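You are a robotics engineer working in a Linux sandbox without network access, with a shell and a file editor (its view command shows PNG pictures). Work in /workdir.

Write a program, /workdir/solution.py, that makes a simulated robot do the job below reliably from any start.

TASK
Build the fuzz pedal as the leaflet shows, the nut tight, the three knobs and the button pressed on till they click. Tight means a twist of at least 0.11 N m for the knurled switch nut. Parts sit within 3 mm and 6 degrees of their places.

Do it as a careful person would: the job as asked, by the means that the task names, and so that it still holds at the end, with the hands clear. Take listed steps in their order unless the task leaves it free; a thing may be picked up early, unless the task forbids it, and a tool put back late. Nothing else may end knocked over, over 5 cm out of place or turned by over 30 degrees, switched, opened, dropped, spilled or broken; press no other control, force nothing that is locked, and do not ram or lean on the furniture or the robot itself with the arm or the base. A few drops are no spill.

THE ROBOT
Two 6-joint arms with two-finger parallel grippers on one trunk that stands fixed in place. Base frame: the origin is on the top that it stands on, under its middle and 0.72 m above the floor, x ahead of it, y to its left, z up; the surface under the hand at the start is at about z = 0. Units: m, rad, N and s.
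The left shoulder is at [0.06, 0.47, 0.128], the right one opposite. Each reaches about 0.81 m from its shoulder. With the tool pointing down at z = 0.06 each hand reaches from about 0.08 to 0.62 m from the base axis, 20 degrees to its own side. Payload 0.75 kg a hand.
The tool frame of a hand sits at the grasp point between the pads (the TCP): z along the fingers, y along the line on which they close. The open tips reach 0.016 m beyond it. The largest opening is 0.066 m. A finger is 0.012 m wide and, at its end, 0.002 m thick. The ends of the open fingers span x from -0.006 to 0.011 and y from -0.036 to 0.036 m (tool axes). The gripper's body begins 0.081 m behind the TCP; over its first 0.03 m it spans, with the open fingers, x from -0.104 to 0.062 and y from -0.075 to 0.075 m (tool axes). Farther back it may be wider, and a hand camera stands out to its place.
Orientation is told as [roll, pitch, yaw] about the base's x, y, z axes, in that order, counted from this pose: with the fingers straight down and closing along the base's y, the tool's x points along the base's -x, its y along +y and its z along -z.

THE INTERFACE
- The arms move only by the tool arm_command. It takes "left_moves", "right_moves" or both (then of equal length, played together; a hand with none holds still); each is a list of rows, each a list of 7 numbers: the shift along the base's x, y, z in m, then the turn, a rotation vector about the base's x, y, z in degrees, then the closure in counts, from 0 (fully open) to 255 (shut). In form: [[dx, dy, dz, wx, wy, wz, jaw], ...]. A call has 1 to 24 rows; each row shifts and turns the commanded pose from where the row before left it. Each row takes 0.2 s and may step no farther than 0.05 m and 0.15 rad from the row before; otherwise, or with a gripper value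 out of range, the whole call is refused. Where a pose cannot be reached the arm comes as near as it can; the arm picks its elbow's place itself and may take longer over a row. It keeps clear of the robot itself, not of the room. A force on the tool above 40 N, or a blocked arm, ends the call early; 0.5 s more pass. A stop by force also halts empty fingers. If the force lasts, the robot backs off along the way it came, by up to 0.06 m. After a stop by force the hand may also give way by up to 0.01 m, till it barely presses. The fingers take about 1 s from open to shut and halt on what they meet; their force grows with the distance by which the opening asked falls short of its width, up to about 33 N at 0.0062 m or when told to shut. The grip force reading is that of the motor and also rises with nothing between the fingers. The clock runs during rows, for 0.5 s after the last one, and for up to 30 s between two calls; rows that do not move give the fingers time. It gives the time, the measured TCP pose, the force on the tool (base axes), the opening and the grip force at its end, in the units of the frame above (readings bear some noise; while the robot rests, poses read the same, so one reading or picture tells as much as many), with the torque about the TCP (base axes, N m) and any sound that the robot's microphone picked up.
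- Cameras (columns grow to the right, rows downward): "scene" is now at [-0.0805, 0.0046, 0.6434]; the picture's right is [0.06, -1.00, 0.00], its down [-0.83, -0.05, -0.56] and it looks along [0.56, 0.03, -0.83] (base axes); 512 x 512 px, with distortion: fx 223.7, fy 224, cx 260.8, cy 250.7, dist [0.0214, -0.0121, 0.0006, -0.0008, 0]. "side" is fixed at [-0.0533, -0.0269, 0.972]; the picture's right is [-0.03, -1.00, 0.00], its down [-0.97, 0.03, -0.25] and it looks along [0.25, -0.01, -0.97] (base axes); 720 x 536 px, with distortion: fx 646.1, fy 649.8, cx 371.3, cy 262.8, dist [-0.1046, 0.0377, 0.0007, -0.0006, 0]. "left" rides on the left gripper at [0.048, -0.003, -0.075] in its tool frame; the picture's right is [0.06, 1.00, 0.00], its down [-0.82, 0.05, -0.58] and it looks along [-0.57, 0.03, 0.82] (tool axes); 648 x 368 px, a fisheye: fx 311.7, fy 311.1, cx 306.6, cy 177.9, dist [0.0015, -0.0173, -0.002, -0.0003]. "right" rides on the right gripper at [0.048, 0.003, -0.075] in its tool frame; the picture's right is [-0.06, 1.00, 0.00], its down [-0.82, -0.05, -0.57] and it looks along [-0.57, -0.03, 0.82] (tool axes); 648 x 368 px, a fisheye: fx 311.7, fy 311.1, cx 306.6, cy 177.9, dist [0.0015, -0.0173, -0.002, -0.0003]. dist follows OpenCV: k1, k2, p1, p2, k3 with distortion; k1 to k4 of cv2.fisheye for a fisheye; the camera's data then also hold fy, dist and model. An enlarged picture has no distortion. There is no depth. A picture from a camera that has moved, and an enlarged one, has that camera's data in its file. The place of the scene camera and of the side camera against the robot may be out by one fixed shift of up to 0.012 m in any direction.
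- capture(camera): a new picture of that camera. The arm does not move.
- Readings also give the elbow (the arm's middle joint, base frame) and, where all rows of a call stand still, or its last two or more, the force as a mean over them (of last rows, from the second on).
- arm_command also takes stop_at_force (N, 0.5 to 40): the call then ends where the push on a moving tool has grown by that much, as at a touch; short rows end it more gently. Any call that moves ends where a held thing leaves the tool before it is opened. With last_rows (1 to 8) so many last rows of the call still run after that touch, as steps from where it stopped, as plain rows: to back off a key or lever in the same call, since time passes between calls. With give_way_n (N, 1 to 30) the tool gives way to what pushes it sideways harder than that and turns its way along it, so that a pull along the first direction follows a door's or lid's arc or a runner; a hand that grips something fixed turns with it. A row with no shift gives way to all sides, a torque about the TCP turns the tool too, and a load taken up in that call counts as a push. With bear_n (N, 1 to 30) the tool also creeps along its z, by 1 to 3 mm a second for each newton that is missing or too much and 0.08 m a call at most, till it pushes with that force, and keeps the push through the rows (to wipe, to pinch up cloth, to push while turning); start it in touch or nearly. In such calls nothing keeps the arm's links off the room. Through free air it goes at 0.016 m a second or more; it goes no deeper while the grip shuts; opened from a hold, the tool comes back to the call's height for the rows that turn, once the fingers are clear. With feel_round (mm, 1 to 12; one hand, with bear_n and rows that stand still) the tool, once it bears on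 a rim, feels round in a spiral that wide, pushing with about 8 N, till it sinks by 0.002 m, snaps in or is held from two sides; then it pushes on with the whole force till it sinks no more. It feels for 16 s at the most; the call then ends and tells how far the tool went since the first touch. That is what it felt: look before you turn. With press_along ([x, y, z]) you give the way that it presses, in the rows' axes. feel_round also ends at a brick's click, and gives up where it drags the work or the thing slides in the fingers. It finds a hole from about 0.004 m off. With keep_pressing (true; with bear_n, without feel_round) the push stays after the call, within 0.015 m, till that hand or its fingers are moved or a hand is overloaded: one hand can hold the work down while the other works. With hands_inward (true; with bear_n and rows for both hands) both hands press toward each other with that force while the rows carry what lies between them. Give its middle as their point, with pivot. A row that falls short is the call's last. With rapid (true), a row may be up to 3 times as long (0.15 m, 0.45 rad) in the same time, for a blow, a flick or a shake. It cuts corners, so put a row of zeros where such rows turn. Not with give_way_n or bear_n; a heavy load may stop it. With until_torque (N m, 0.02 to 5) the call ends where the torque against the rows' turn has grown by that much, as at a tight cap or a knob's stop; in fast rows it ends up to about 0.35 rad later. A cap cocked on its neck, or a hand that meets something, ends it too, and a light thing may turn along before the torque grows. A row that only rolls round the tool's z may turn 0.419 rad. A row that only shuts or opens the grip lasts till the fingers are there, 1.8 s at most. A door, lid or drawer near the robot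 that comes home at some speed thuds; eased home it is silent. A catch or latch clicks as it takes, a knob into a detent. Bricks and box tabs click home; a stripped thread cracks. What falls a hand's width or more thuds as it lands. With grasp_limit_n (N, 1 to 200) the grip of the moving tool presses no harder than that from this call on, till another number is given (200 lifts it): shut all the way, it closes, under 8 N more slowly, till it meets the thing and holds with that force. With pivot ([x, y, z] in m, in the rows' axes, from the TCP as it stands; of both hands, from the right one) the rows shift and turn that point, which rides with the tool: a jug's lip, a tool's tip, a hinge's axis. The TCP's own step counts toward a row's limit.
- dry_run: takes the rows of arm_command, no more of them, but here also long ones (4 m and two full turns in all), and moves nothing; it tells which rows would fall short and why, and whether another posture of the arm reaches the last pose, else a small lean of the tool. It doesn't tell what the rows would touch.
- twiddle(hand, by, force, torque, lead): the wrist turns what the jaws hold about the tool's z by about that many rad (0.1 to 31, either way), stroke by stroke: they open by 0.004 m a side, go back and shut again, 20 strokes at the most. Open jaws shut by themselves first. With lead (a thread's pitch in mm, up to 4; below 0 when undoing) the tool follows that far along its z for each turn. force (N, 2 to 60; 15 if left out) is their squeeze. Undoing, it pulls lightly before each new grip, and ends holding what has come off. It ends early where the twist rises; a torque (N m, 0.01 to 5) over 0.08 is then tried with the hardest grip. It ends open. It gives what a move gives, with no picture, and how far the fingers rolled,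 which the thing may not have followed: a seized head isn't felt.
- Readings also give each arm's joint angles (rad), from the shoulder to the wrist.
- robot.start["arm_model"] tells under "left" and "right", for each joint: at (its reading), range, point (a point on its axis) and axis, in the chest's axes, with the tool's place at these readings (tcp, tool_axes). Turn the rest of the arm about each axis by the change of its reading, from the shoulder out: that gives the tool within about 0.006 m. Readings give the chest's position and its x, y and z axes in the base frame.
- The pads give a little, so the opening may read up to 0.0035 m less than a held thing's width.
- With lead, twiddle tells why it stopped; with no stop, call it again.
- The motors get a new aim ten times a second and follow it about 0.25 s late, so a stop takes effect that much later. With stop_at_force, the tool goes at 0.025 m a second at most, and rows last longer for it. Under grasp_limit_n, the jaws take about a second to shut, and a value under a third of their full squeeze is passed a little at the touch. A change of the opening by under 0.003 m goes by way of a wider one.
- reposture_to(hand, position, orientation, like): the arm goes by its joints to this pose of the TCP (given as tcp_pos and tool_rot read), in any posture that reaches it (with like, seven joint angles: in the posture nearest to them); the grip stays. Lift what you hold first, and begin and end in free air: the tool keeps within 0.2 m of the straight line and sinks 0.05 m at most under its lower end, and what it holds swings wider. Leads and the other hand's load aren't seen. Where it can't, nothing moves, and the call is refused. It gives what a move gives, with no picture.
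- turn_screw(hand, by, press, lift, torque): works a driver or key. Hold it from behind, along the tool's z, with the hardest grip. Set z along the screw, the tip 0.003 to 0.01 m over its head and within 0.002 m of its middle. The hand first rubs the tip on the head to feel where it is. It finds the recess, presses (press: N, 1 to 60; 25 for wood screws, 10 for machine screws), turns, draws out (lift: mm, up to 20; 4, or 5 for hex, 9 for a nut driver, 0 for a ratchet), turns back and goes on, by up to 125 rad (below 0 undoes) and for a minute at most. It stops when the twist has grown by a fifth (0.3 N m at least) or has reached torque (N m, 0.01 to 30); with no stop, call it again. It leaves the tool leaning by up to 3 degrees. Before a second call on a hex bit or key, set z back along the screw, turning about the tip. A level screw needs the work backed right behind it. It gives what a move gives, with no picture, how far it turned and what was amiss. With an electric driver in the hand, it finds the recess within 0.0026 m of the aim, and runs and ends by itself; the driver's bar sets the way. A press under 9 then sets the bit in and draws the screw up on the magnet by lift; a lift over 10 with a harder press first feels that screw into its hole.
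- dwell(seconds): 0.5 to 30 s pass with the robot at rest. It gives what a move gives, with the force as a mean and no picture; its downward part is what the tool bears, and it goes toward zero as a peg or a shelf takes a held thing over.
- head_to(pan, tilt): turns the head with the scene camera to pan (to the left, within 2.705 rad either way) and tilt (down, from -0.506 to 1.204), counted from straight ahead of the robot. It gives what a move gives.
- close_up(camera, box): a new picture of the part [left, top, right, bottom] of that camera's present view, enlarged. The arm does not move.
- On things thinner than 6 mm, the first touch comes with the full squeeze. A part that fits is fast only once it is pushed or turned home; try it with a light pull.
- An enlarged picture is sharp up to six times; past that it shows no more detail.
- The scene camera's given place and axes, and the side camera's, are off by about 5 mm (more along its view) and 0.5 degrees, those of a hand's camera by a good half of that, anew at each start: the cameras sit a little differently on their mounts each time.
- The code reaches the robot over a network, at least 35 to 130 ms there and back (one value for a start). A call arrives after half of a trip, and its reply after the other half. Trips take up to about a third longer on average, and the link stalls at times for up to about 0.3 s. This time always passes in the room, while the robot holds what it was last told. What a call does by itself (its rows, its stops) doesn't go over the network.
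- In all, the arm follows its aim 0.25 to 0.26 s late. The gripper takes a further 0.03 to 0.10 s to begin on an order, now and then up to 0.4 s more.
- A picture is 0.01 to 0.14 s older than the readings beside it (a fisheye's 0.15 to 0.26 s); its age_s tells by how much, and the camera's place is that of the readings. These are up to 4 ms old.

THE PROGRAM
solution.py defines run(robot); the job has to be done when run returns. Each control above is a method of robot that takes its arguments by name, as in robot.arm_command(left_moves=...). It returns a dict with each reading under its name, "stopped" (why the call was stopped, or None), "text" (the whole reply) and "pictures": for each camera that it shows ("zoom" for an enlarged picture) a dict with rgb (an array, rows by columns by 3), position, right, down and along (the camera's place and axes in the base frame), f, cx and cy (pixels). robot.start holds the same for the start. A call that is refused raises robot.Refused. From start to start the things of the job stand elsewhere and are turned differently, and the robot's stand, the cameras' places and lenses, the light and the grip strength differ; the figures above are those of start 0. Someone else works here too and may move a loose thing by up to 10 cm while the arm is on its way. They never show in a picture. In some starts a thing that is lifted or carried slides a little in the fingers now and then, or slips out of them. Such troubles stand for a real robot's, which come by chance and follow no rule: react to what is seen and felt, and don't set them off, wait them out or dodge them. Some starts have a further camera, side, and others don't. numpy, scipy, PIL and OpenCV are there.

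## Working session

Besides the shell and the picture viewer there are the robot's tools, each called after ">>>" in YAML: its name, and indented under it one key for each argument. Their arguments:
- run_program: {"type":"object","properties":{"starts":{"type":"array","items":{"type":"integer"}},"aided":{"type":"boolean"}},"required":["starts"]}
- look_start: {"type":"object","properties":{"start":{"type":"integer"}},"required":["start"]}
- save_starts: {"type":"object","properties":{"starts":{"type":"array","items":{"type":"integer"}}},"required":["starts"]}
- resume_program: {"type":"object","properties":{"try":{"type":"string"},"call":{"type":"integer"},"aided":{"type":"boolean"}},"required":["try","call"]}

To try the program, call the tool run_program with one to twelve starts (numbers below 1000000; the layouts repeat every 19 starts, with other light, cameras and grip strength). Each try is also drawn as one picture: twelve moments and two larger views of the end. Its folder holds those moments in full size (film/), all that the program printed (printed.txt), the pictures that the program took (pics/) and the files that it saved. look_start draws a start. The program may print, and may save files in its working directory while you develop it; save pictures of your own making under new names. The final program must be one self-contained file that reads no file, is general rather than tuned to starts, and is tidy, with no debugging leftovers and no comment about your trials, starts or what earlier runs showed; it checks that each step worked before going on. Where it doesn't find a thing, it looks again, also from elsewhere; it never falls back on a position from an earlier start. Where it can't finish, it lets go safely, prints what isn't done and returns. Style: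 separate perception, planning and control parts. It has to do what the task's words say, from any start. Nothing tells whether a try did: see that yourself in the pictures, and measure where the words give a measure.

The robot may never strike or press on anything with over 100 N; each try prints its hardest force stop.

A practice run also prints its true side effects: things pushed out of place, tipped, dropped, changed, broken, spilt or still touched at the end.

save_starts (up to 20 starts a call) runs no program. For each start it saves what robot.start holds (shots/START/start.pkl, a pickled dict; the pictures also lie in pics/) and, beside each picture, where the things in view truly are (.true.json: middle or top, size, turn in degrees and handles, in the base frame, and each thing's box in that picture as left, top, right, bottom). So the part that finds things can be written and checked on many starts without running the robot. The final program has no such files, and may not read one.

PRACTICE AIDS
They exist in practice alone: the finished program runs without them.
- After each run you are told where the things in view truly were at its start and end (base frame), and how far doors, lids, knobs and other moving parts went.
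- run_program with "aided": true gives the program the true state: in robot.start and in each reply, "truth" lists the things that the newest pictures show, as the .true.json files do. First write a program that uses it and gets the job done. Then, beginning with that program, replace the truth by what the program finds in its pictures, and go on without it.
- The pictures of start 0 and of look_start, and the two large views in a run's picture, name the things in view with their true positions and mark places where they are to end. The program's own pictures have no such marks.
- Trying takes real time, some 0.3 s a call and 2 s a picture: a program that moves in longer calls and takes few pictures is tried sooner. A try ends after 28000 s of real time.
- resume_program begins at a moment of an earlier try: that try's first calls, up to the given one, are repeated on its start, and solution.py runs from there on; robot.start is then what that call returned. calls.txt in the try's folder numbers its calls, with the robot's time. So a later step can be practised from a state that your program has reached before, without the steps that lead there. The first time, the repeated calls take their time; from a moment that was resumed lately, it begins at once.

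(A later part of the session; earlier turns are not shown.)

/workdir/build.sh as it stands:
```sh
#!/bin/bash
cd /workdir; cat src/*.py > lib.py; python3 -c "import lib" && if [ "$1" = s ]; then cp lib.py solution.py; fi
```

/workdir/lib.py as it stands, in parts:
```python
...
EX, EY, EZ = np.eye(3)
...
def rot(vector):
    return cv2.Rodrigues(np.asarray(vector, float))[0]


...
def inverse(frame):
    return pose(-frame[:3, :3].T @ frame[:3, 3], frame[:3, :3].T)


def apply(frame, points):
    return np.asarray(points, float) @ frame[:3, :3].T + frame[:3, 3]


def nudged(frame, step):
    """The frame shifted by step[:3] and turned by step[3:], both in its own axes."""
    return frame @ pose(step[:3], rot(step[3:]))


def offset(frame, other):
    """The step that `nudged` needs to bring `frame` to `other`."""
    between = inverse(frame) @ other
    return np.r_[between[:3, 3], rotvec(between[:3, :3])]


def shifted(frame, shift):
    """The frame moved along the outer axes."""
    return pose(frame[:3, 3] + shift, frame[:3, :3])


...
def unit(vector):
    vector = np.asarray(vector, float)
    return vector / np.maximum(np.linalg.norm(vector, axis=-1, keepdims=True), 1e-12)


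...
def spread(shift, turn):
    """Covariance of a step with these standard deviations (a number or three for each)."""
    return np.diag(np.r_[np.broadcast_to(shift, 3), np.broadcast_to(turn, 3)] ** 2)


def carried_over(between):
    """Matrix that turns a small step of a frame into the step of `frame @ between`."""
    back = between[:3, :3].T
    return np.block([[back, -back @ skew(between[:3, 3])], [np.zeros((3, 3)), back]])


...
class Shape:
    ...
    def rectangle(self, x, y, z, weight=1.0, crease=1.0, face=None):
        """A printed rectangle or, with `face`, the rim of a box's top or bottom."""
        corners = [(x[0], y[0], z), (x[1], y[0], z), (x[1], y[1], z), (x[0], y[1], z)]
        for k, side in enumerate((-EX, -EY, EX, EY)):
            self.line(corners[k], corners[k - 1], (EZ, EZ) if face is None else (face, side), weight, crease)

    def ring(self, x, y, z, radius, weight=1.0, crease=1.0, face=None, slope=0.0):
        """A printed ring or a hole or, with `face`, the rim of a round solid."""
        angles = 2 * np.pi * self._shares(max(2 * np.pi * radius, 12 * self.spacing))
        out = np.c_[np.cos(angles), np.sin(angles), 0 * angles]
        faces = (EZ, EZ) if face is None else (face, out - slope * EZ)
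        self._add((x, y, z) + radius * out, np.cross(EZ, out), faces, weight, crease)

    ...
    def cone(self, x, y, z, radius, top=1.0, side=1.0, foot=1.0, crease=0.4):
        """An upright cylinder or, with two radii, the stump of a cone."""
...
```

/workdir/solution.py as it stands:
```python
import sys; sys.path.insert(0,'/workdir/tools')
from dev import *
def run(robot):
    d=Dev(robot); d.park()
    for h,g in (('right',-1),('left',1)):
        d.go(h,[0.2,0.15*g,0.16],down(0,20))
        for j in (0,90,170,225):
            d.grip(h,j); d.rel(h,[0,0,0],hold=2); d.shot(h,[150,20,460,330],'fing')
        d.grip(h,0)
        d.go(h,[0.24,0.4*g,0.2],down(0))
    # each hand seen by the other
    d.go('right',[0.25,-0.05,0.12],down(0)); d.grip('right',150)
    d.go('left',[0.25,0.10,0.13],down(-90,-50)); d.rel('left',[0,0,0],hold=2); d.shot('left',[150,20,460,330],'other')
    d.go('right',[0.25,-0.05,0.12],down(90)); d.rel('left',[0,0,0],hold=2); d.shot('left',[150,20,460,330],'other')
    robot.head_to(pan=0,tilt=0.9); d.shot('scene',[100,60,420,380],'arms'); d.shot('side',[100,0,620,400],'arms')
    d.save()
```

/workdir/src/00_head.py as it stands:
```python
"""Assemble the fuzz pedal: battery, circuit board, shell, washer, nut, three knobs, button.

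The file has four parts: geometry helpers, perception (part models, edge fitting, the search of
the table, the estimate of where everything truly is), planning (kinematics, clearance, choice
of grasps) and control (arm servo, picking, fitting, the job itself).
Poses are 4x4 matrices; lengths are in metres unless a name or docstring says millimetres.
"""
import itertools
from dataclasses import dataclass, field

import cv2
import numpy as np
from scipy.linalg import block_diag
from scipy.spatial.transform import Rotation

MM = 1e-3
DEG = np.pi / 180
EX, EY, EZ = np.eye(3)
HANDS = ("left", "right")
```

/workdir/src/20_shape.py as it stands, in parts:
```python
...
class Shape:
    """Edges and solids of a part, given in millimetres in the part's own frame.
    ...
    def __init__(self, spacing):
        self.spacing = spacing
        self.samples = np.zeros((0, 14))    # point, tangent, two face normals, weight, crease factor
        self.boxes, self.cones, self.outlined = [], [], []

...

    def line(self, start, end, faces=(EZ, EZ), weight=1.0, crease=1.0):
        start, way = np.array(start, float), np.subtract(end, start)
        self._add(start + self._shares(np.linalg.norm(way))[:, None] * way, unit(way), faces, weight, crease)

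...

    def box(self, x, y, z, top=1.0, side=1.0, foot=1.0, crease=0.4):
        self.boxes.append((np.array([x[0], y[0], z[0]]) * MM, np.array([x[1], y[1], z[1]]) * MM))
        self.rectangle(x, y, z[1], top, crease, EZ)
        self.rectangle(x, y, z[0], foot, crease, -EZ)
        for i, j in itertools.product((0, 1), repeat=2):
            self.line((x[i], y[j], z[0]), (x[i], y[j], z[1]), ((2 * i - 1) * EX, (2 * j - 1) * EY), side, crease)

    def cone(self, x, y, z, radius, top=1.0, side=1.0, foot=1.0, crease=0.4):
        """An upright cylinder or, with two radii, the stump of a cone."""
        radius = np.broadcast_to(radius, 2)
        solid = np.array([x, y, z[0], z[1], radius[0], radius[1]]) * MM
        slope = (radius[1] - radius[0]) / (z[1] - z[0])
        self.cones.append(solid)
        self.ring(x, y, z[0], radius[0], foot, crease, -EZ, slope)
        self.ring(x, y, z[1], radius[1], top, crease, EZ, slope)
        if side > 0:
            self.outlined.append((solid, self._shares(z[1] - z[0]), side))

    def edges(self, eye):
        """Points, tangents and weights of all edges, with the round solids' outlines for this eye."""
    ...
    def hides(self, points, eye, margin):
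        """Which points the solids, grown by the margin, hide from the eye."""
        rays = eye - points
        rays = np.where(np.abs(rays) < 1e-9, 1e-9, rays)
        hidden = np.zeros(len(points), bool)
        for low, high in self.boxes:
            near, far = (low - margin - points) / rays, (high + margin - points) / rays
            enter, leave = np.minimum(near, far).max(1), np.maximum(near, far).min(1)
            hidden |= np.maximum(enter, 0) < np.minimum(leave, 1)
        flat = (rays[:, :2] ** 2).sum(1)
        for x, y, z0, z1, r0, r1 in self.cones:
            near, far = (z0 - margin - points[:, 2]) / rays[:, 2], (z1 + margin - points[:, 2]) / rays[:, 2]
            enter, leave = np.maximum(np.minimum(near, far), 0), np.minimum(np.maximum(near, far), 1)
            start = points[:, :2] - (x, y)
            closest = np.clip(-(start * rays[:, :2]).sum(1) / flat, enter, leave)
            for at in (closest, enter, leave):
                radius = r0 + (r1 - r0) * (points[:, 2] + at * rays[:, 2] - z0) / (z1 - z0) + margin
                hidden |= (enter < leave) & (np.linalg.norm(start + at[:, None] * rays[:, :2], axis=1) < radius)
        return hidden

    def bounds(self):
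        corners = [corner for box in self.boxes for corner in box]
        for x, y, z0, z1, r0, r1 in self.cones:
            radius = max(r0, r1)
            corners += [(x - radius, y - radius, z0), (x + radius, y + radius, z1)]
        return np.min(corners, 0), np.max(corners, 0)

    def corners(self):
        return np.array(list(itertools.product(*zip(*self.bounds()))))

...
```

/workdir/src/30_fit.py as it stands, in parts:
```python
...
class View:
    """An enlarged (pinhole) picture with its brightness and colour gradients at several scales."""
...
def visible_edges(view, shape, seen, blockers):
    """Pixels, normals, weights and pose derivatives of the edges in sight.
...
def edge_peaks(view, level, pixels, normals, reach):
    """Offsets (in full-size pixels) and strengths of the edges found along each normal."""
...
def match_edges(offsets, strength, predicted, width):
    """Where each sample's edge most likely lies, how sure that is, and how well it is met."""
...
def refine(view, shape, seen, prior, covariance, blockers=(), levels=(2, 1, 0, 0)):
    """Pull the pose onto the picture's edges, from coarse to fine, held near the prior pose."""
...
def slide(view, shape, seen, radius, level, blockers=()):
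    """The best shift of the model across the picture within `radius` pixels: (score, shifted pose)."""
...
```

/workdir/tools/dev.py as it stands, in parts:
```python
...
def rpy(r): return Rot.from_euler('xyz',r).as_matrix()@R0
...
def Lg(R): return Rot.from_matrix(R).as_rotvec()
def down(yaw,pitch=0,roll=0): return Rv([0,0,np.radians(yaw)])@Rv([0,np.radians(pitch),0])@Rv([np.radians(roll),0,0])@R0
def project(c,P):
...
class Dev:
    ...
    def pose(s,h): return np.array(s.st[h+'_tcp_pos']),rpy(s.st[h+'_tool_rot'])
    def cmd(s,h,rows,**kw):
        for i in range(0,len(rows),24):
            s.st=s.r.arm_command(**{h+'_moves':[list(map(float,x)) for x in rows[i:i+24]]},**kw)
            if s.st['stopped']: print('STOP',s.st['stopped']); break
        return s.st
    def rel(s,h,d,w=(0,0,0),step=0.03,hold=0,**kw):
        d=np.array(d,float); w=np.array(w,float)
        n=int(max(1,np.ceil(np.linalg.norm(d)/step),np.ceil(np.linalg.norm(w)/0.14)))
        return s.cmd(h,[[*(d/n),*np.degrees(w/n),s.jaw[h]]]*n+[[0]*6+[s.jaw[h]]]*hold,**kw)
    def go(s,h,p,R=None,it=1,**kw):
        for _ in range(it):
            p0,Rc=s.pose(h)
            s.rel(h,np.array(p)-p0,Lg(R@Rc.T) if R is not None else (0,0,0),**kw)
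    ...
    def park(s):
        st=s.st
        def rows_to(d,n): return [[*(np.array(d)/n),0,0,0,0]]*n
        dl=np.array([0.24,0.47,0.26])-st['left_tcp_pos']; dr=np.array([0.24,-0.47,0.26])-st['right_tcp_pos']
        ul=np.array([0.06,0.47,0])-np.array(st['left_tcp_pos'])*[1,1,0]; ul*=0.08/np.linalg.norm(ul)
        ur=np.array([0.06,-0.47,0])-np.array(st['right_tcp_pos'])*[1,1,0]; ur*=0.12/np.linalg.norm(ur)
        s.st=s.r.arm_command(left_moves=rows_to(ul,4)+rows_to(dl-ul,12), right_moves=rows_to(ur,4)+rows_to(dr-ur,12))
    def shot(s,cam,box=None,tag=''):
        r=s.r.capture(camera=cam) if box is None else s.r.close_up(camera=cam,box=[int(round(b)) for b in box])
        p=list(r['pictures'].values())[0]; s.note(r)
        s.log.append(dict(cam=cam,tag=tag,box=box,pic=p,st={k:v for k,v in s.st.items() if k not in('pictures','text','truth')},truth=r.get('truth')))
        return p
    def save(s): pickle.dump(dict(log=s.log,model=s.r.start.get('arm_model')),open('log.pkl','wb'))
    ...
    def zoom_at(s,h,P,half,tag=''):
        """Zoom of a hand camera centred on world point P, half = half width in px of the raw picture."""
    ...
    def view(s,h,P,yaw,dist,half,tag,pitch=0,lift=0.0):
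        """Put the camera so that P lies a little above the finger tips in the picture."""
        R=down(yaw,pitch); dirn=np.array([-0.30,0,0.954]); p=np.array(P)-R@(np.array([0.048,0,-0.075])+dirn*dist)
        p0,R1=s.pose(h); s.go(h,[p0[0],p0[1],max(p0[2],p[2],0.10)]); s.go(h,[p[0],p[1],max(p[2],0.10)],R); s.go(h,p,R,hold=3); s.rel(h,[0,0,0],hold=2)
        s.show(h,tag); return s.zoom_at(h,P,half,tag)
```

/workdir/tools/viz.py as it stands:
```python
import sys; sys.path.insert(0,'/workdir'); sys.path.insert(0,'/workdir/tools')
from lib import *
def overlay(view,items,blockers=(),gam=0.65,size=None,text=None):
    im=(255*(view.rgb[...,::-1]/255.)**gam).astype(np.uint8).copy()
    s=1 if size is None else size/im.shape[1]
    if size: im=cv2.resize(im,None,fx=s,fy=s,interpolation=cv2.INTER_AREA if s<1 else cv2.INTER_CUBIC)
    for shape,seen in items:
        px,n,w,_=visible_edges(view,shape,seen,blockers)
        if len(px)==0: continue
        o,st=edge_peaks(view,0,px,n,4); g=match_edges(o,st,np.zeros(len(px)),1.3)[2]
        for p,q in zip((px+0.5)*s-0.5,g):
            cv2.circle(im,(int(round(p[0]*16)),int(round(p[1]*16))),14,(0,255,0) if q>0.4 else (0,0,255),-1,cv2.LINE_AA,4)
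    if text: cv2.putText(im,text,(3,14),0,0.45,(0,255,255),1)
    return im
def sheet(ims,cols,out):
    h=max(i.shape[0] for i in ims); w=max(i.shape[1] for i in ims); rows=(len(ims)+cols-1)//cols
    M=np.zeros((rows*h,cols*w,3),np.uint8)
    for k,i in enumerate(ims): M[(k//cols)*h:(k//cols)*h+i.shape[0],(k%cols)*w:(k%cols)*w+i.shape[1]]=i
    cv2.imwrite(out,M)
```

View /workdir/v/a.png

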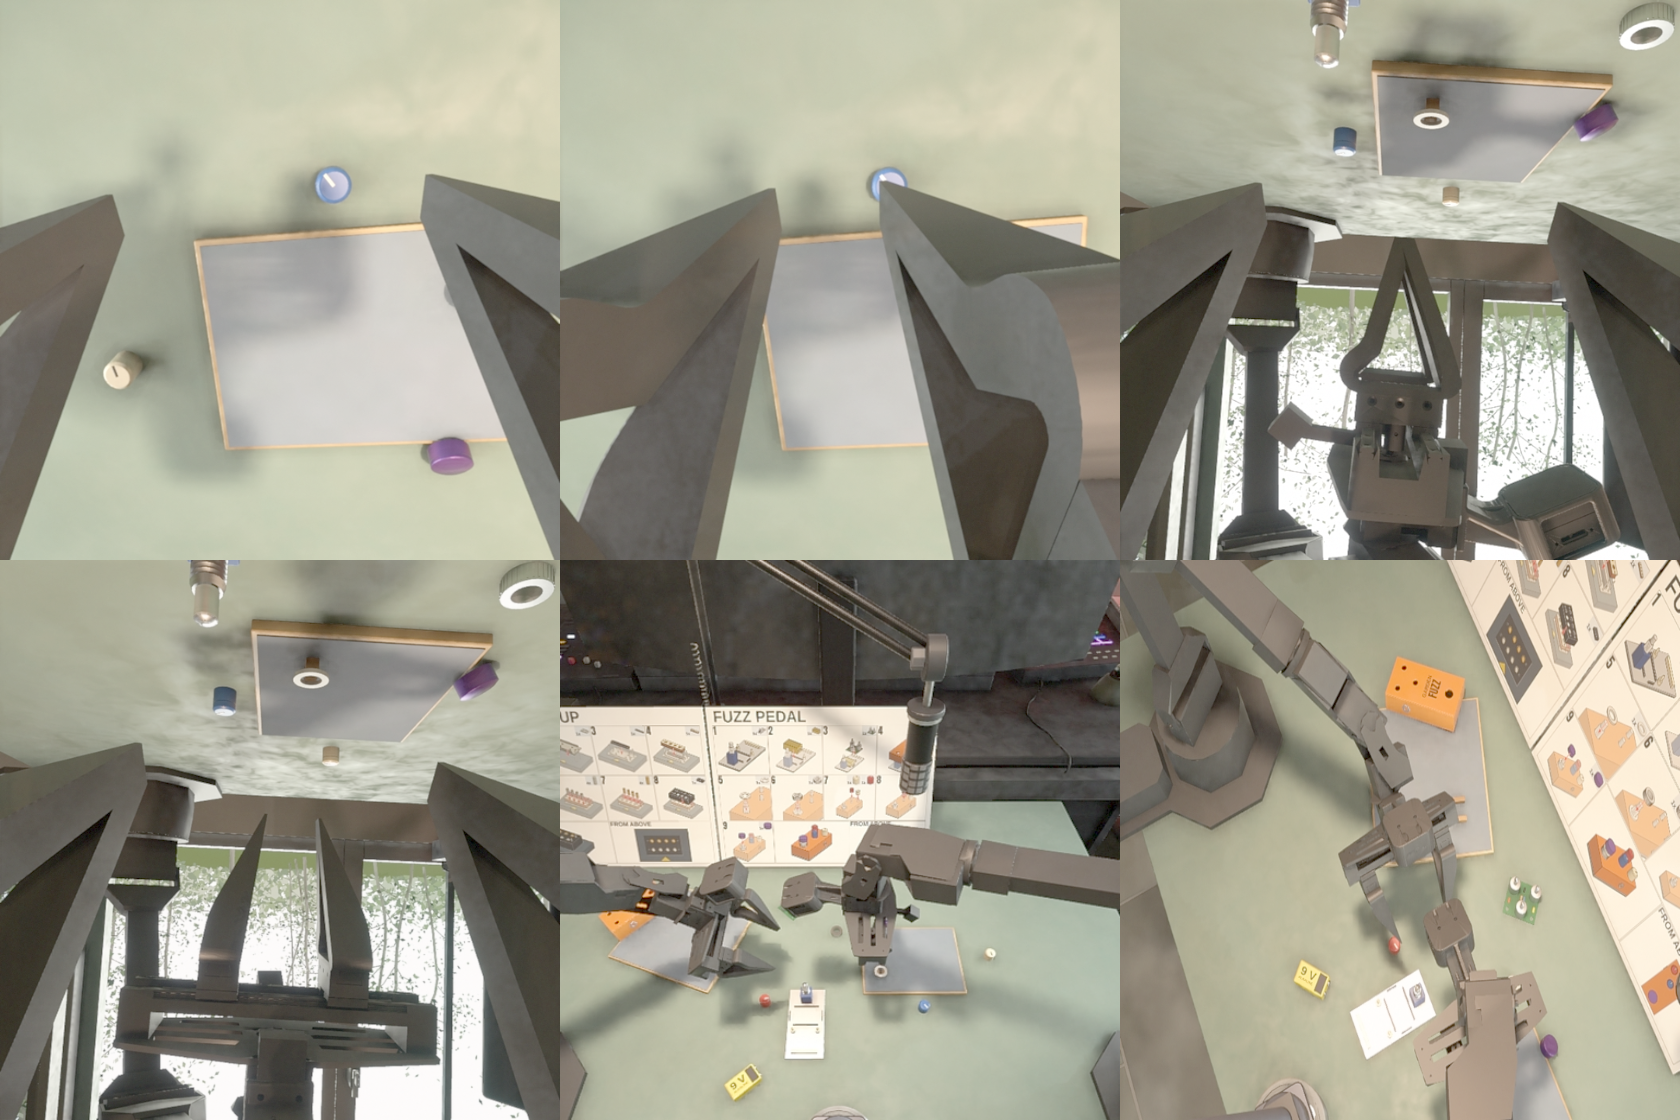

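```bash
cd /workdir/tools; cat > fing.py <<'EOF'
from viz import *
from dev import rpy
import pickle
from scipy.optimize import least_squares
L=pickle.load(open('/workdir/runs/006_start7/log.pkl','rb'))['log']
ims=[]
for i in (0,2): 
    e=L[i]; im=(255*(e['pic']['rgb'][...,::-1]/255.)**0.5).astype(np.uint8)
    ims.append(cv2.resize(im[170:370,448:648] if i==0 else im[180:380,330:530],None,fx=2.5,fy=2.5,interpolation=cv2.INTER_CUBIC))
im=(255*(L[8]['pic']['rgb'][...,::-1]/255.)**0.5).astype(np.uint8); ims.append(cv2.resize(im[260:460,230:430],None,fx=2.5,fy=2.5,interpolation=cv2.INTER_CUBIC))
sheet(ims,3,'/workdir/v/a.png')
# silhouette corners by contour simplification
for i in range(8):
    e=L[i]; g=cv2.GaussianBlur(e['pic']['rgb'].astype(np.float32).mean(2),(0,0),0.8); m=(g<62).astype(np.uint8)
    cs,_=cv2.findContours(m,cv2.RETR_EXTERNAL,cv2.CHAIN_APPROX_NONE)
    h=e['cam']; T=pose(e['st'][h+'_tcp_pos'],rpy(e['st'][h+'_tool_rot'])); v=View(e['pic']); C=inverse(T)@v.frame
    if i in(0,4): print(h,C.round(4))
    print(e['st'][h+'_gripper_width'],[[p for p in cv2.approxPolyDP(c,1.5,True)[:,0].tolist() if p[1]<330] for c in cs if len(c)>400])
EOF
python3 fing.py
```

```text
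right [[-5.950e-02 -8.160e-01 -5.750e-01  4.820e-02]
 [ 9.982e-01 -4.910e-02 -3.360e-02  3.600e-03]
 [-8.000e-04 -5.760e-01  8.174e-01 -7.470e-02]
 [ 0.000e+00  0.000e+00  0.000e+00  1.000e+00]]
0.066 [[[129, 226], [105, 231], [0, 264], [143, 273]], [[497, 203], [547, 229], [548, 232], [543, 235], [544, 239], [552, 243], [552, 246], [560, 251], [562, 248], [565, 249], [560, 255], [558, 254], [557, 259], [554, 257], [551, 260], [547, 260], [547, 264], [542, 264], [544, 268], [542, 271], [545, 273], [540, 279], [544, 281], [543, 290], [529, 280], [526, 280], [532, 295], [531, 298], [525, 294], [526, 289], [523, 284], [510, 286], [507, 291], [512, 293], [513, 300], [525, 309], [528, 321], [536, 322], [540, 328], [543, 327], [543, 323], [647, 297], [644, 295], [647, 289], [647, 234]]]
0.0431 [[[191, 222], [174, 225], [0, 286], [202, 269]], [[432, 206], [430, 207], [442, 217], [440, 223], [449, 233], [456, 232], [463, 237], [470, 238], [466, 241], [464, 247], [455, 248], [448, 255], [443, 248], [440, 248], [439, 254], [447, 255], [449, 261], [444, 265], [437, 264], [436, 269], [446, 278], [446, 282], [443, 285], [438, 280], [435, 281], [448, 322], [448, 328], [647, 263], [608, 253], [602, 249], [594, 249]]]
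0.022 [[[353, 267], [329, 269], [289, 263], [257, 271], [247, 219], [241, 219], [0, 314], [252, 278], [256, 274], [292, 273], [303, 270]], [[372, 211], [429, 284], [424, 289], [415, 292], [424, 295], [428, 299], [438, 295], [444, 302], [442, 309], [433, 320], [435, 329], [406, 319], [403, 308], [400, 307], [397, 298], [388, 288], [387, 292], [647, 301], [525, 260], [520, 256], [499, 251], [400, 217]]]
0.008 [[[285, 216], [276, 217], [47, 317], [289, 276], [292, 271], [297, 269], [306, 270], [302, 267], [294, 268], [292, 266]], [[332, 213], [334, 265], [337, 270], [339, 293], [346, 316], [647, 299], [573, 307], [545, 293], [466, 263], [463, 259], [455, 258], [364, 223], [357, 217], [352, 218], [338, 212]]]
left [[ 0.0598 -0.816  -0.575   0.0474]
 [ 0.9982  0.0476  0.0362 -0.0023]
 [-0.0022 -0.5762  0.8173 -0.0745]
 [ 0.      0.      0.      1.    ]]
0.0659 [[[156, 27], [163, 210], [160, 213], [154, 211], [152, 188], [153, 210], [150, 214], [105, 225], [95, 225], [84, 230], [0, 250], [148, 314], [152, 316], [156, 311], [162, 312], [167, 306], [169, 308], [179, 306], [193, 310], [203, 308], [204, 302], [207, 299], [219, 294], [239, 298], [241, 301], [253, 306], [253, 313], [260, 314], [251, 322], [251, 324], [255, 325], [253, 329], [450, 300], [457, 295], [462, 299], [462, 304], [458, 310], [461, 309], [463, 312], [470, 308], [480, 315], [485, 314], [491, 319], [497, 319], [507, 324], [510, 328], [647, 279], [642, 277], [647, 277], [647, 209], [616, 227], [601, 230], [596, 234], [592, 233], [582, 241], [573, 243], [564, 250], [515, 234], [508, 234], [495, 275], [490, 279], [474, 266], [452, 256], [433, 238], [408, 228], [403, 234], [398, 258], [389, 269], [380, 271], [366, 280], [318, 276], [310, 271], [298, 268], [286, 268], [279, 271], [278, 267], [270, 266], [267, 259],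 [266, 244], [257, 236], [267, 250], [266, 258], [255, 272], [238, 275], [229, 268], [220, 253], [219, 231], [222, 225], [221, 217], [213, 214], [208, 217], [194, 217], [188, 220], [169, 217], [165, 214], [158, 30]]]
0.0432 [[[159, 29], [166, 230], [124, 244], [111, 240], [98, 246], [94, 252], [66, 257], [65, 261], [0, 279], [210, 318], [213, 314], [223, 315], [227, 320], [232, 320], [242, 314], [244, 316], [248, 316], [253, 312], [258, 314], [259, 318], [255, 322], [267, 325], [265, 328], [447, 310], [647, 306], [620, 293], [633, 282], [634, 276], [644, 274], [647, 278], [647, 214], [620, 231], [597, 237], [583, 246], [576, 247], [572, 251], [552, 259], [546, 265], [457, 231], [449, 230], [442, 252], [432, 245], [414, 244], [409, 240], [381, 233], [381, 248], [376, 258], [372, 276], [366, 284], [362, 282], [348, 282], [338, 278], [319, 278], [305, 270], [281, 273], [278, 269], [272, 269], [269, 266], [270, 253], [268, 245], [263, 239], [252, 233], [248, 217], [226, 224], [223, 216], [216, 215], [174, 228], [167, 228], [161, 34]]]
0.0221 [[[161, 31], [169, 255], [161, 260], [122, 272], [120, 245], [118, 241], [114, 241], [100, 247], [101, 278], [99, 280], [9, 316], [0, 316], [367, 328], [602, 317], [592, 310], [598, 300], [604, 300], [610, 294], [624, 289], [640, 274], [644, 274], [647, 279], [647, 217], [636, 223], [632, 228], [630, 227], [623, 234], [614, 234], [590, 243], [575, 253], [568, 254], [562, 259], [546, 265], [543, 270], [536, 271], [523, 280], [403, 228], [394, 229], [390, 244], [378, 241], [355, 228], [353, 230], [355, 254], [351, 259], [349, 269], [341, 281], [333, 279], [322, 281], [307, 271], [289, 274], [283, 260], [285, 247], [280, 238], [282, 228], [279, 218], [270, 218], [228, 232], [187, 250], [171, 254], [168, 241], [163, 44]]]
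0.0079 [[[0, 311], [319, 326], [324, 328], [327, 327], [327, 324], [332, 324], [335, 327], [339, 321], [346, 322], [348, 320], [352, 320], [352, 324], [358, 324], [360, 328], [576, 329], [571, 323], [571, 320], [581, 309], [587, 307], [599, 295], [611, 290], [618, 284], [621, 285], [632, 272], [643, 270], [647, 274], [647, 220], [634, 233], [626, 235], [624, 239], [614, 237], [612, 240], [604, 240], [597, 246], [588, 249], [585, 253], [582, 252], [574, 257], [569, 257], [562, 264], [558, 263], [555, 268], [549, 268], [543, 274], [537, 274], [516, 287], [490, 286], [462, 270], [448, 265], [443, 260], [426, 255], [365, 225], [358, 225], [358, 231], [355, 235], [336, 228], [337, 238], [342, 242], [343, 246], [334, 255], [332, 270], [327, 281], [317, 282], [313, 279], [314, 221], [307, 221], [292, 226], [287, 220], [277, 228], [263, 231], [251, 230], [242, 236], [242, 238], [244, 237], [249, 240], [249, 245], [207, 264], [174, 275], [169, 266], [167, 204], [168, 279], [127, 297], [122, 297], [79, 320]]]
```

View /workdir/v/a.png

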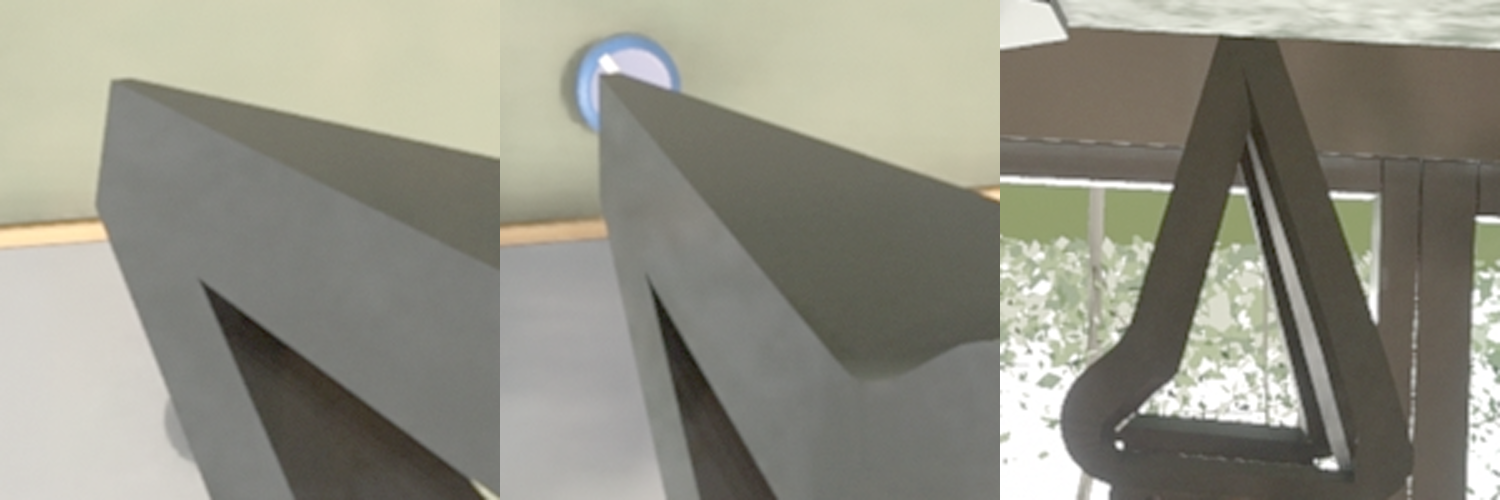

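```bash
cd /workdir; python3 - <<'EOF'
s=open('src/20_shape.py').read()
s=s.replace("self.boxes, self.cones, self.outlined = [], [], []","self.hulls, self.cones, self.outlined, self.extent = [], [], [], []")
s=s.replace('''        self.boxes.append((np.array([x[0], y[0], z[0]]) * MM, np.array([x[1], y[1], z[1]]) * MM))
''','''        self.hull(list(itertools.product(x, y, z)))
''')
s=s.replace('''    def box(self, x, y, z, top''','''    def hull(self, corners):
        """A convex solid that hides things but adds no edges."""
        corners = np.array(corners, float) * MM
        self.hulls.append(np.unique(ConvexHull(corners).equations.round(7), axis=0))
        self.extent += list(corners)

    def box(self, x, y, z, top''')
s=s.replace('''        self.cones.append(solid)
''','''        self.cones.append(solid)
        self.extent += [np.array([x + sign * max(radius), y + sign * max(radius), h]) * MM for sign, h in zip((-1, 1), z)]
''')
s=s.replace('''        for low, high in self.boxes:
            near, far = (low - margin - points) / rays, (high + margin - points) / rays
            enter, leave = np.minimum(near, far).max(1), np.maximum(near, far).min(1)
            hidden |= np.maximum(enter, 0) < np.minimum(leave, 1)
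''','''        for planes in self.hulls:
            rate = rays @ planes[:, :3].T
            crossing = (margin - planes[:, 3] - points @ planes[:, :3].T) / np.where(rate == 0, 1e-12, rate)
            hidden |= np.where(rate < 0, crossing, 0).max(1) < np.where(rate >= 0, crossing, 1).min(1).clip(max=1)
''')
a=s.index("        corners = [corner for box"); b=s.index("    def corners")
s=s[:a]+"        return np.min(self.extent, 0), np.max(self.extent, 0)\n\n"+s[b:]
open('src/20_shape.py','w').write(s)
s=open('src/00_head.py').read()
s=s.replace("from scipy.spatial.transform","from scipy.spatial import ConvexHull\nfrom scipy.spatial.transform")
open('src/00_head.py','w').write(s)
EOF
./build.sh; cd tools; cat > fing.py <<'EOF'
from viz import *
from dev import rpy
import pickle
from types import SimpleNamespace as NS
L=pickle.load(open('/workdir/runs/006_start7/log.pkl','rb'))['log'][:8]
def make(p,w):
    p=NS(**p); s=Shape(1.0)
    for g in(-1,1):
        y=lambda t,d:g*(w/2+p.y0+t+p.ys*d)
        D=30
        a0,a1=(p.x1,y(0,0),16),(p.x1+p.a*D,y(0,D),16-D)
        b0,b1=(-p.x1,y(0,0),16),(-p.x1-p.b*D,y(0,D),16-D)
        o0,o1=(p.x1,y(p.t,0),16),(p.x1+p.a*D,y(p.t+p.c*D,D),16-D)
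        s.line(a0,b0,weight=3); s.line(b0,b1); s.line(o0,o1); s.line(a0,o0,weight=3); s.line(a0,a1,weight=.3)
        s.extent+= [np.array(a0)*MM,np.array(b1)*MM]
    return s
P=dict(x1=5,a=.33,b=.3,t=1.5,c=.3,y0=0,ys=0); free=['x1','a','b','t','c','ys']
V=[]
for e in L:
    h=e['cam']; T=pose(e['st'][h+'_tcp_pos'],rpy(e['st'][h+'_tool_rot'])); v=View(e['pic']); V.append((h,v,e['st'][h+'_gripper_width']*1000,inverse(v.frame)@T))
prior={h:[x[3] for x in V if x[0]==h][0] for h in HANDS}; seen={}
for h in HANDS:
    _,v,w,s0=[x for x in V if x[0]==h][0]; sh=make(P,w)
    c=max([slide(v,sh,shifted(s0,[0,0,dz]),40,1) for dz in np.arange(-8,9,2)*MM],key=lambda a:a[0]); seen[h]=pose(c[1][:3,3],s0[:3,:3])
for level in (3,3,2,2,2,1,1,1,0,0,0,0):
    n=len(free); H=np.zeros((n+12,n+12)); g=np.zeros(n+12); H[:n,:n]+=np.eye(n)*1e-1
    for j,h in enumerate(HANDS):
        S=np.linalg.inv(spread(.01,.002)); sl=slice(n+6*j,n+6*j+6); H[sl,sl]+=S*30; g[sl]-=30*S@offset(prior[h],seen[h])
    for h,v,w,_ in V:
        if h=='left' and w<60 and level>1: continue
        sh=make(P,w); eye=inverse(seen[h])[:3,3]; allpx=v.project(apply(seen[h],sh.edges(eye)[0])); px,nr,wt,J=visible_edges(v,sh,seen[h],())
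        idx=[np.argmin(((allpx-p)**2).sum(1)) for p in px]; A=np.zeros((len(px),n+12))
        for k,key in enumerate(free):
            p2=make(dict(P,**{key:P[key]+1e-6}),w).edges(eye)[0]; A[:,k]=((v.project(apply(seen[h],p2))-allpx)[idx]*nr).sum(1)/1e-6
        j=HANDS.index(h); A[:,n+6*j:n+6*j+6]=J
        o,st=edge_peaks(v,level,px,nr,9); t,sure,_=match_edges(o,st,np.zeros(len(px)),2.2*2**level); W=wt*sure/4**level
        H+=A.T@(A*W[:,None]); g+=A.T@(W*t)
    d=np.linalg.solve(H,g)
    for k,key in enumerate(free): P[key]+=d[k]
    for j,h in enumerate(HANDS): seen[h]=nudged(seen[h],d[n+6*j:n+6*j+6])
print({k:round(float(x),3) for k,x in P.items()})
for h in HANDS: print(h,inverse(seen[h])[:3,3].round(4),(offset(prior[h],seen[h])[3:]/DEG).round(2))
sheet([overlay(v,[(make(P,w),seen[h])],size=500)[120:380] for h,v,w,_ in V[:3]+V[4:7]],3,'/workdir/v/a.png')
EOF
python3 fing.py
```

```text
Traceback (most recent call last):
  File "/workdir/tools/fing.py", line 36, in <module>
    o,st=edge_peaks(v,level,px,nr,9); t,sure,_=match_edges(o,st,np.zeros(len(px)),2.2*2**level); W=wt*sure/4**level
         ~~~~~~~~~~^^^^^^^^^^^^^^^^^
  File "/workdir/lib.py", line 304, in edge_peaks
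    grid = grid.reshape(len(pixels), -1, 2).astype(np.float32)
           ~~~~~~~~~~~~^^^^^^^^^^^^^^^^^^^^
ValueError: cannot reshape array of size 0 into shape (0,newaxis,2)
```

View /workdir/v/a.png

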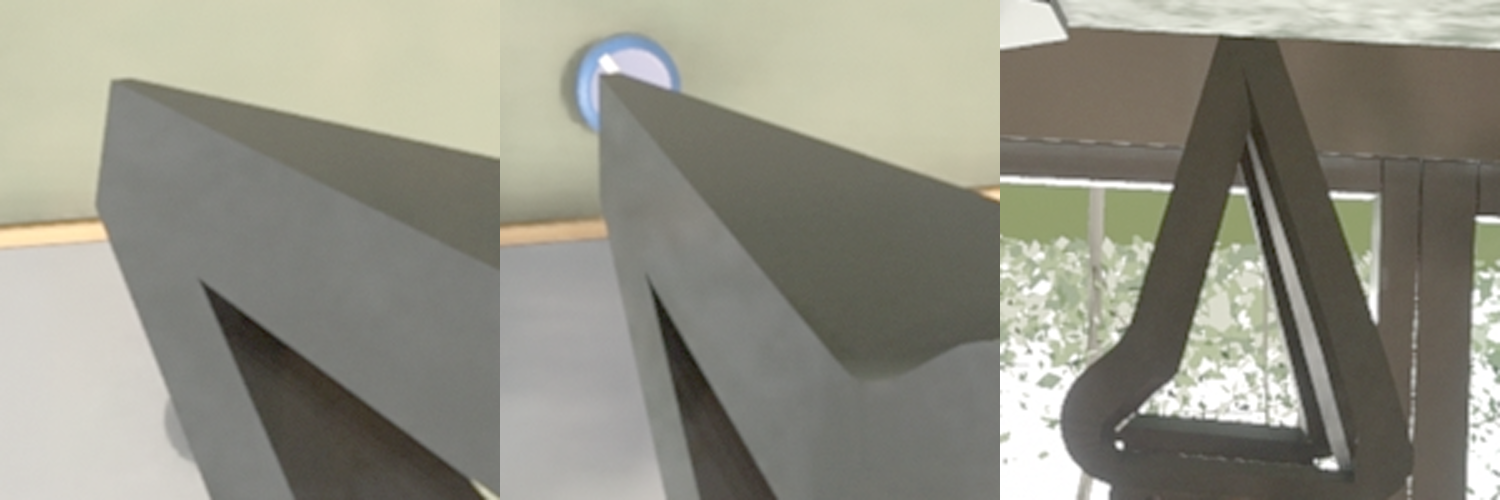

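```bash
cd /workdir; sed -i 's/def line(self, start, end, faces=(EZ, EZ)/def line(self, start, end, faces=(EZ, -EZ)/' src/20_shape.py; ./build.sh; cd tools; python3 fing.py
```

```text
{'x1': 5.083, 'a': 0.232, 'b': 0.353, 't': 1.458, 'c': 0.251, 'y0': 0.0, 'ys': 0.098}
left [ 0.0469 -0.0043 -0.08  ] [-0.12  0.    0.15]
right [ 0.0432  0.0057 -0.076 ] [ 0.06 -0.   -0.11]
```

View /workdir/v/a.png

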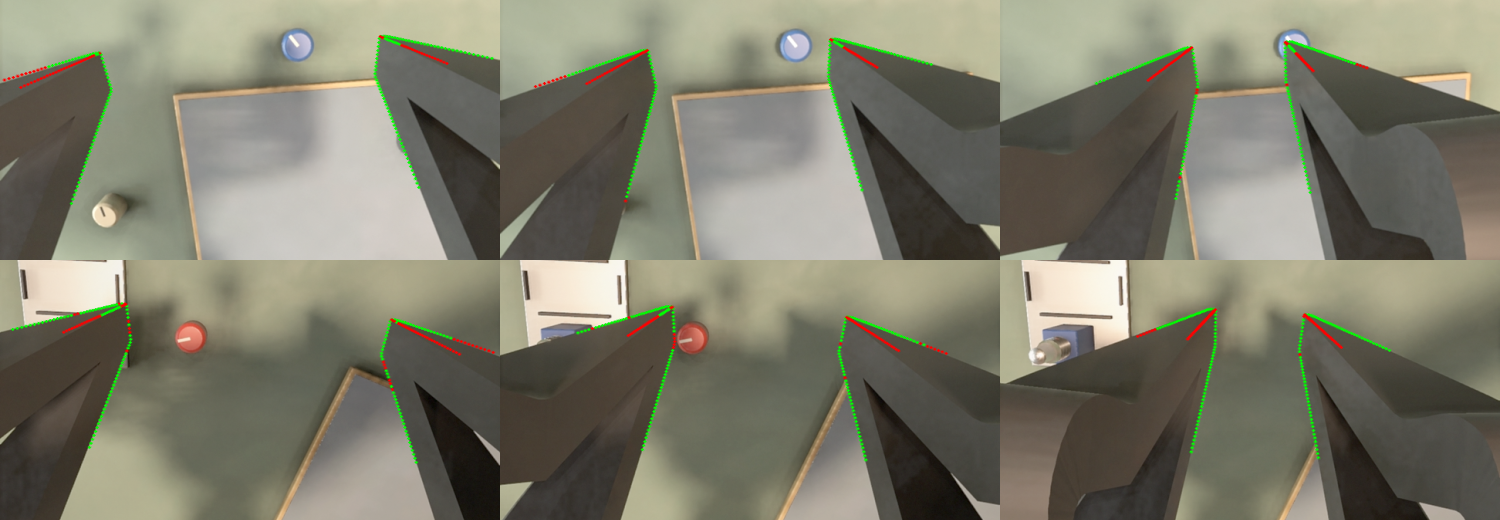

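```bash
cd /workdir/tools; sed -i "s/; s.line(a0,a1,weight=.3)//; s/a=.33,b=.3,/a=.335,b=.34,/; s/free=\['x1','a','b'/free=['x1','b'/" fing.py; python3 fing.py; cd ..
cat >> src/30_fit.py <<'EOF'
def guesses(view, shape, prior, covariance, blockers, level):
    """Poses round the prior that differ in the model's size and turn, spaced to suit the level."""
    _, normals, weights, slopes = visible_edges(view, shape, prior, blockers)
    if len(weights) < 12:
        return [prior]
    root = np.linalg.cholesky(covariance)
    scale = np.sqrt(weights / weights.sum())[:, None]
    moves = scale * slopes @ root
    moves -= scale * normals @ np.linalg.lstsq(scale * normals, moves, rcond=None)[0]
    _, sizes, ways = np.linalg.svd(moves, full_matrices=False)
    spacing = 1.5 * 2 ** level
    while np.prod(2 * (counts := np.floor(2.5 * sizes / spacing + 0.3).astype(int)) + 1) > 80:
        spacing *= 1.15
    steps = [np.array(index) * spacing / np.maximum(sizes, 1e-6)
             for index in itertools.product(*(range(-n, n + 1) for n in counts))]
    return [nudged(prior, root @ ways.T @ step) for step in steps if step @ step < 12]


def locate(view, shape, priors, covariance, blockers=(), keep=3):
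    """Search the picture round each prior pose and return the fit that explains it best."""
    middle = shape.middle()
    per_metre = view.f / max(np.linalg.norm(apply(priors[0], middle)), 0.03)
    to_middle = carried_over(pose(middle))[:3]
    across = priors[0][:3, :3] @ to_middle
    across -= np.outer(unit(apply(priors[0], middle)), unit(apply(priors[0], middle)) @ across)
    radius = 3 * np.sqrt(np.linalg.eigvalsh(across @ covariance @ across.T)[-1]) * per_metre + 8
    size = np.ptp(shape.corners(), axis=0).max() * per_metre
    level = int(np.clip(np.log2(size / 45), 0, 2))
    tried = [(*slide(view, shape, guess, radius, level, blockers), prior)
             for prior in priors for guess in guesses(view, shape, prior, covariance, blockers, level)]
    tried.sort(key=lambda entry: -entry[0])
    levels = (*range(level, 0, -1), 0, 0)
    stiffness = np.linalg.inv(covariance)
    fits = []
    for _, start, prior in tried[:keep]:
        fit = refine(view, shape, start, prior, covariance, blockers, (level, *levels))
        error = offset(prior, fit.seen)
        fits.append((fit.support / (fit.support / max(fit.score, 1e-6) + 8) - 0.002 * error @ stiffness @ error, fit))
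    return max(fits, key=lambda entry: entry[0])[1]


EOF
cat > src/25_parts.py <<'EOF'
# Part frames have their origin in the middle of the underside, with z up. The base's switch is at
# its -y end; the battery's terminals face its +x; a knob's pointer lies along its +y.
SWITCH = (0, -39)
SHAFTS = {"red": (-16, 40), "cream": (16, 40), "blue": (0, 16)}


def base_shape():
    shape = Shape(2.0)
    shape.box((-28.6, 28.6), (-55.6, 55.6), (0, 3.9), side=0, foot=0.4)
    for y in (-25, 5):
        shape.box((-19.9, 19.9), (y - 0.72, y + 0.72), (3.9, 7.7), crease=0)
    for sign in (-1, 1):
        shape.box((sign * 25.7 - 0.72, sign * 25.7 + 0.72), (-17.9, -2.1), (3.9, 7.7), crease=0)
        shape.cone(sign * 19, 14, (3.9, 9.9), 3.9)
        shape.cone(sign * 19, 14, (9.9, 16), 2, top=0, foot=0)
        shape.cone(sign * 19, 14, (16, 20), (2, 0.7), top=0, foot=0)
    shape.box((-19.9, 19.9), (44.3, 49.2), (3.9, 9.9), top=0.6, side=0.6, foot=0.6)
    shape.box((-8.8, 8.8), (SWITCH[1] - 8.8, SWITCH[1] + 8.8), (3.9, 30), crease=0.2)
    shape.cone(*SWITCH, (30, 43.5), 5.8, top=0.5, foot=0)
    shape.cone(*SWITCH, (43.5, 55.2), 4, foot=0, crease=0)
    shape.cone(*SWITCH, (55.2, 58), (4, 1.5), top=0, side=0.5, foot=0)
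    return shape


def battery_shape():
    shape = Shape(1.3)
    shape.box((-22.8, 22.8), (-12.62, 12.62), (0.35, 16.6), crease=0.1)
    shape.rectangle((9.4, 21.3), (-11.2, 11.2), 17.3)
    return shape


def board_shape():
    shape = Shape(1.3)
    shape.box((-24.4, 24.4), (-21.9, 21.9), (0.1, 1.5), side=0, crease=0.1)
    for sign in (-1, 1):
        shape.ring(sign * 19, -16, 1.5, 2.58)
    for x, y in SHAFTS.values():
        shape.cone(x, y - 30, (1.5, 20.05), 7.8, crease=0.2)
        shape.cone(x, y - 30, (20.05, 31.7), 3, top=0.7, foot=0.5, crease=0)
        shape.cone(x, y - 30, (31.7, 33.8), (3, 1.05), top=0.5, side=0.5, foot=0, crease=0)
    return shape


def shell_shape():
    shape = Shape(2.0)
    shape.box((-29, 29), (-56, 56), (0, 29), crease=0.6)
    shape.ring(*SWITCH, 29, 6.53)
    for x, y in SHAFTS.values():
        shape.ring(x, y, 29, 3.97)
    return shape


def ring_shape(outer, inner, height):
    shape = Shape(0.8)
    shape.cone(0, 0, (0, height), outer, crease=0.7)
    shape.ring(0, 0, height, inner)
    return shape


def button_shape():
    shape = Shape(0.8)
    shape.cone(0, 0, (0, 10.8), 12)
    shape.ring(0, 0, 8, 12, weight=0.2, face=-EZ)
    return shape


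def knob_shape(pointer=True):
    shape = Shape(0.8)
    shape.cone(0, 0, (0, 14.4), 8.45, crease=0.2)
    shape.cone(0, 0, (14.4, 16), (8.45, 7), foot=0, crease=0.2)
    shape.ring(0, 0, 10.1, 8.45, weight=0.2, face=-EZ)
    if pointer:
        shape.rectangle((-0.82, 0.82), (0, 7), 16.2, weight=2)
    return shape


EOF
cat > src/50_kinematics.py <<'EOF'
# ======================================================================================
# Planning: kinematics
# ======================================================================================

DOWN = np.diag([-1.0, 1.0, -1.0])


def read_pose(readings, hand):
    turn = Rotation.from_euler("xyz", readings[hand + "_tool_rot"]).as_matrix()
    return pose(readings[hand + "_tcp_pos"], turn @ DOWN)


class Chain:
    """The six joints of one arm, from the model that the robot gives of itself."""

    def __init__(self, start, hand):
        model = start["arm_model"][hand]
        self.used = [k for k, axis in enumerate(model["axis"]) if np.any(axis)]
        chest = pose(start["chest position"], np.array(start["chest axes"]).T)
        self.zero = np.array(model["at"])[self.used]
        self.low, self.high = np.array(model["range"])[self.used].T
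        self.points = apply(chest, np.array(model["point"])[self.used])
        self.axes = unit(np.array(model["axis"])[self.used]) @ chest[:3, :3].T
        left, _, right = np.linalg.svd(np.array(model["tool_axes"]).T)
        self.tool = chest @ pose(model["tcp"], left @ right)

    def links(self, angles):
        """The tool's pose, and a point on each joint's axis with that axis."""
        turn, shift = np.eye(3), np.zeros(3)
        points, axes = np.zeros((6, 3)), np.zeros((6, 3))
        for k, change in enumerate(angles - self.zero):
            points[k], axes[k] = turn @ self.points[k] + shift, turn @ self.axes[k]
            turn = turn @ rot(self.axes[k] * change)
            shift = points[k] - turn @ self.points[k]
        return pose(shift, turn) @ self.tool, points, axes

    def forward(self, angles):
        return self.links(angles)[0]

    def jacobian(self, angles):
        """The tool's pose, and its step (in its own axes) for a turn of each joint."""
        tool, points, axes = self.links(angles)
        return tool, np.c_[np.cross(axes, tool[:3, 3] - points) @ tool[:3, :3], axes @ tool[:3, :3]].T

    def solve(self, target, near):
        """Joint angles that reach the pose, found from a posture nearby; None if there are none."""
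        angles = np.array(near, float)
        for _ in range(40):
            tool, slopes = self.jacobian(angles)
            error = offset(tool, target)
            if np.abs(error).max() < 1e-6:
                return angles
            step = np.linalg.solve(slopes.T @ slopes + 1e-7 * np.eye(6), slopes.T @ error)
            angles += step * min(1.0, 0.5 / np.abs(step).max())
        return None


EOF
./build.sh; cat > solution.py <<'EOF'
import sys; sys.path.insert(0,'/workdir/tools'); sys.path.insert(0,'/workdir')
from dev import *
import lib
def run(robot):
    d=Dev(robot); d.park(); rng=np.random.default_rng(0); steps=[]
    for h,g in (('right',-1),('left',1)):
        ch=lib.Chain(robot.start,h)
        d.go(h,[0.25,0.03,0.10],down(0)); d.shot(h); 
        for k in range(14):
            P=np.array(d.truth['pedal base']['centre'])
            R=down(-g*rng.uniform(-20,120),rng.uniform(-25,20),rng.uniform(-12,12)); p=P-R@(np.array([0.048,0,-0.075])+np.array([-0.33,0,0.944])*rng.uniform(0.15,0.2))
            d.go(h,p,R,hold=3); d.zoom_at(h,P,130,'pose')
        P=np.array(d.truth['pedal base']['centre'])
        d.go(h,P+[0,0,0.075],down(-g*45),hold=3)
        q=ch.solve(lib.read_pose(d.st,h),np.array(d.st[h+'_joint angles'])[ch.used]); cmd=ch.forward(q)
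        if h=='right':
          for j in range(6):
            a=(0.004,0.004,0.004,0.008,0.008,0.008)[j]
            for k,sg in enumerate([1]*5+[-1]*10+[1]*5):
                q=q.copy(); q[j]+=a*sg; T=ch.forward(q)
                d.rel(h,T[:3,3]-cmd[:3,3],Lg(T[:3,:3]@cmd[:3,:3].T)); cmd=T
                steps.append((j,q,{k:v for k,v in d.st.items() if k!='pictures'}))
                if k%2==0 and k in(4,6,8,14,16,18): d.zoom_at(h,P,130,f'j{j}')
        d.go(h,[0.24,0.25*g,0.15],down(0)); d.go(h,[0.24,0.45*g,0.2],down(0))
    d.save(); pickle.dump(steps,open('steps.pkl','wb')); pickle.dump({k:v for k,v in robot.start.items() if k!='pictures'},open('start.pkl','wb'))
EOF
```

```text
{'x1': 5.012, 'a': 0.335, 'b': 0.348, 't': 1.807, 'c': -0.09, 'y0': 0.0, 'ys': 0.096}
left [ 0.0469 -0.0043 -0.08  ] [-0.11  0.01  0.13]
right [ 0.0434  0.0058 -0.076 ] [ 0.05  0.02 -0.11]
```

>>> run_program:
  starts: [8]
  aided: true

```text
start 8: the program ran to its end; ended at 182 s after 223 calls; force stops 0; side effects: none; picture: runs/007_start8/film.png
truly, at the start (base frame, m): pedal base middle [0.314, 0.055, 0.029], turned -152.0 degrees; block battery middle [0.104, 0.095, 0.009], turned -155.0 degrees; circuit board middle [0.192, 0.108, 0.017], turned 180.0 degrees; pedal shell middle [0.273, 0.261, 0.022], turned 115.0 degrees; nylon washer middle [0.26, -0.07, 0.017], turned -90.0 degrees; knurled switch nut middle [0.228, 0.017, 0.004], turned 165.0 degrees; footswitch button middle [0.213, -0.254, 0.006], turned -122.0 degrees; blue pedal knob middle [0.327, -0.137, 0.016], turned 60.0 degrees; red pedal knob middle [0.457, -0.082, 0.008], turned -104.0 degrees; cream pedal knob middle [0.403, 0.027, 0.008], turned -77.0 degrees; boom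 microphone middle [0.48, -0.12, 0.287], turned 90.0 degrees; knob board middle [0.29, -0.125, 0.008], turned -90.0 degrees; case board middle [0.358, 0.251, 0.008], turned -103.0 degrees; pedal leaflet middle [0.604, 0.03, 0.133], turned -90.0 degrees; pickup leaflet middle [0.604, 0.455, 0.133], turned -90.0 degrees
truly, at the end (base frame, m): pedal base middle [0.314, 0.055, 0.029], turned -152.0 degrees; block battery middle [0.104, 0.095, 0.009], turned -155.0 degrees; circuit board middle [0.192, 0.108, 0.017], turned 180.0 degrees; pedal shell middle [0.273, 0.261, 0.022], turned 115.0 degrees; nylon washer middle [0.26, -0.07, 0.017], turned -90.0 degrees; knurled switch nut middle [0.228, 0.017, 0.004], turned 165.0 degrees; footswitch button middle [0.213, -0.254, 0.006], turned -122.0 degrees; blue pedal knob middle [0.327, -0.137, 0.016], turned 60.0 degrees; red pedal knob middle [0.457, -0.082, 0.008], turned -104.0 degrees; cream pedal knob middle [0.403, 0.027, 0.008], turned -77.0 degrees; case board middle [0.358, 0.251, 0.008], turned -103.0 degrees; pickup leaflet middle [0.604, 0.455, 0.133], turned -90.0 degrees; knob board middle [0.29, -0.125, 0.008], turned -90.0 degrees; boom microphone middle [0.48, -0.12, 0.287], turned 90.0 degrees
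```

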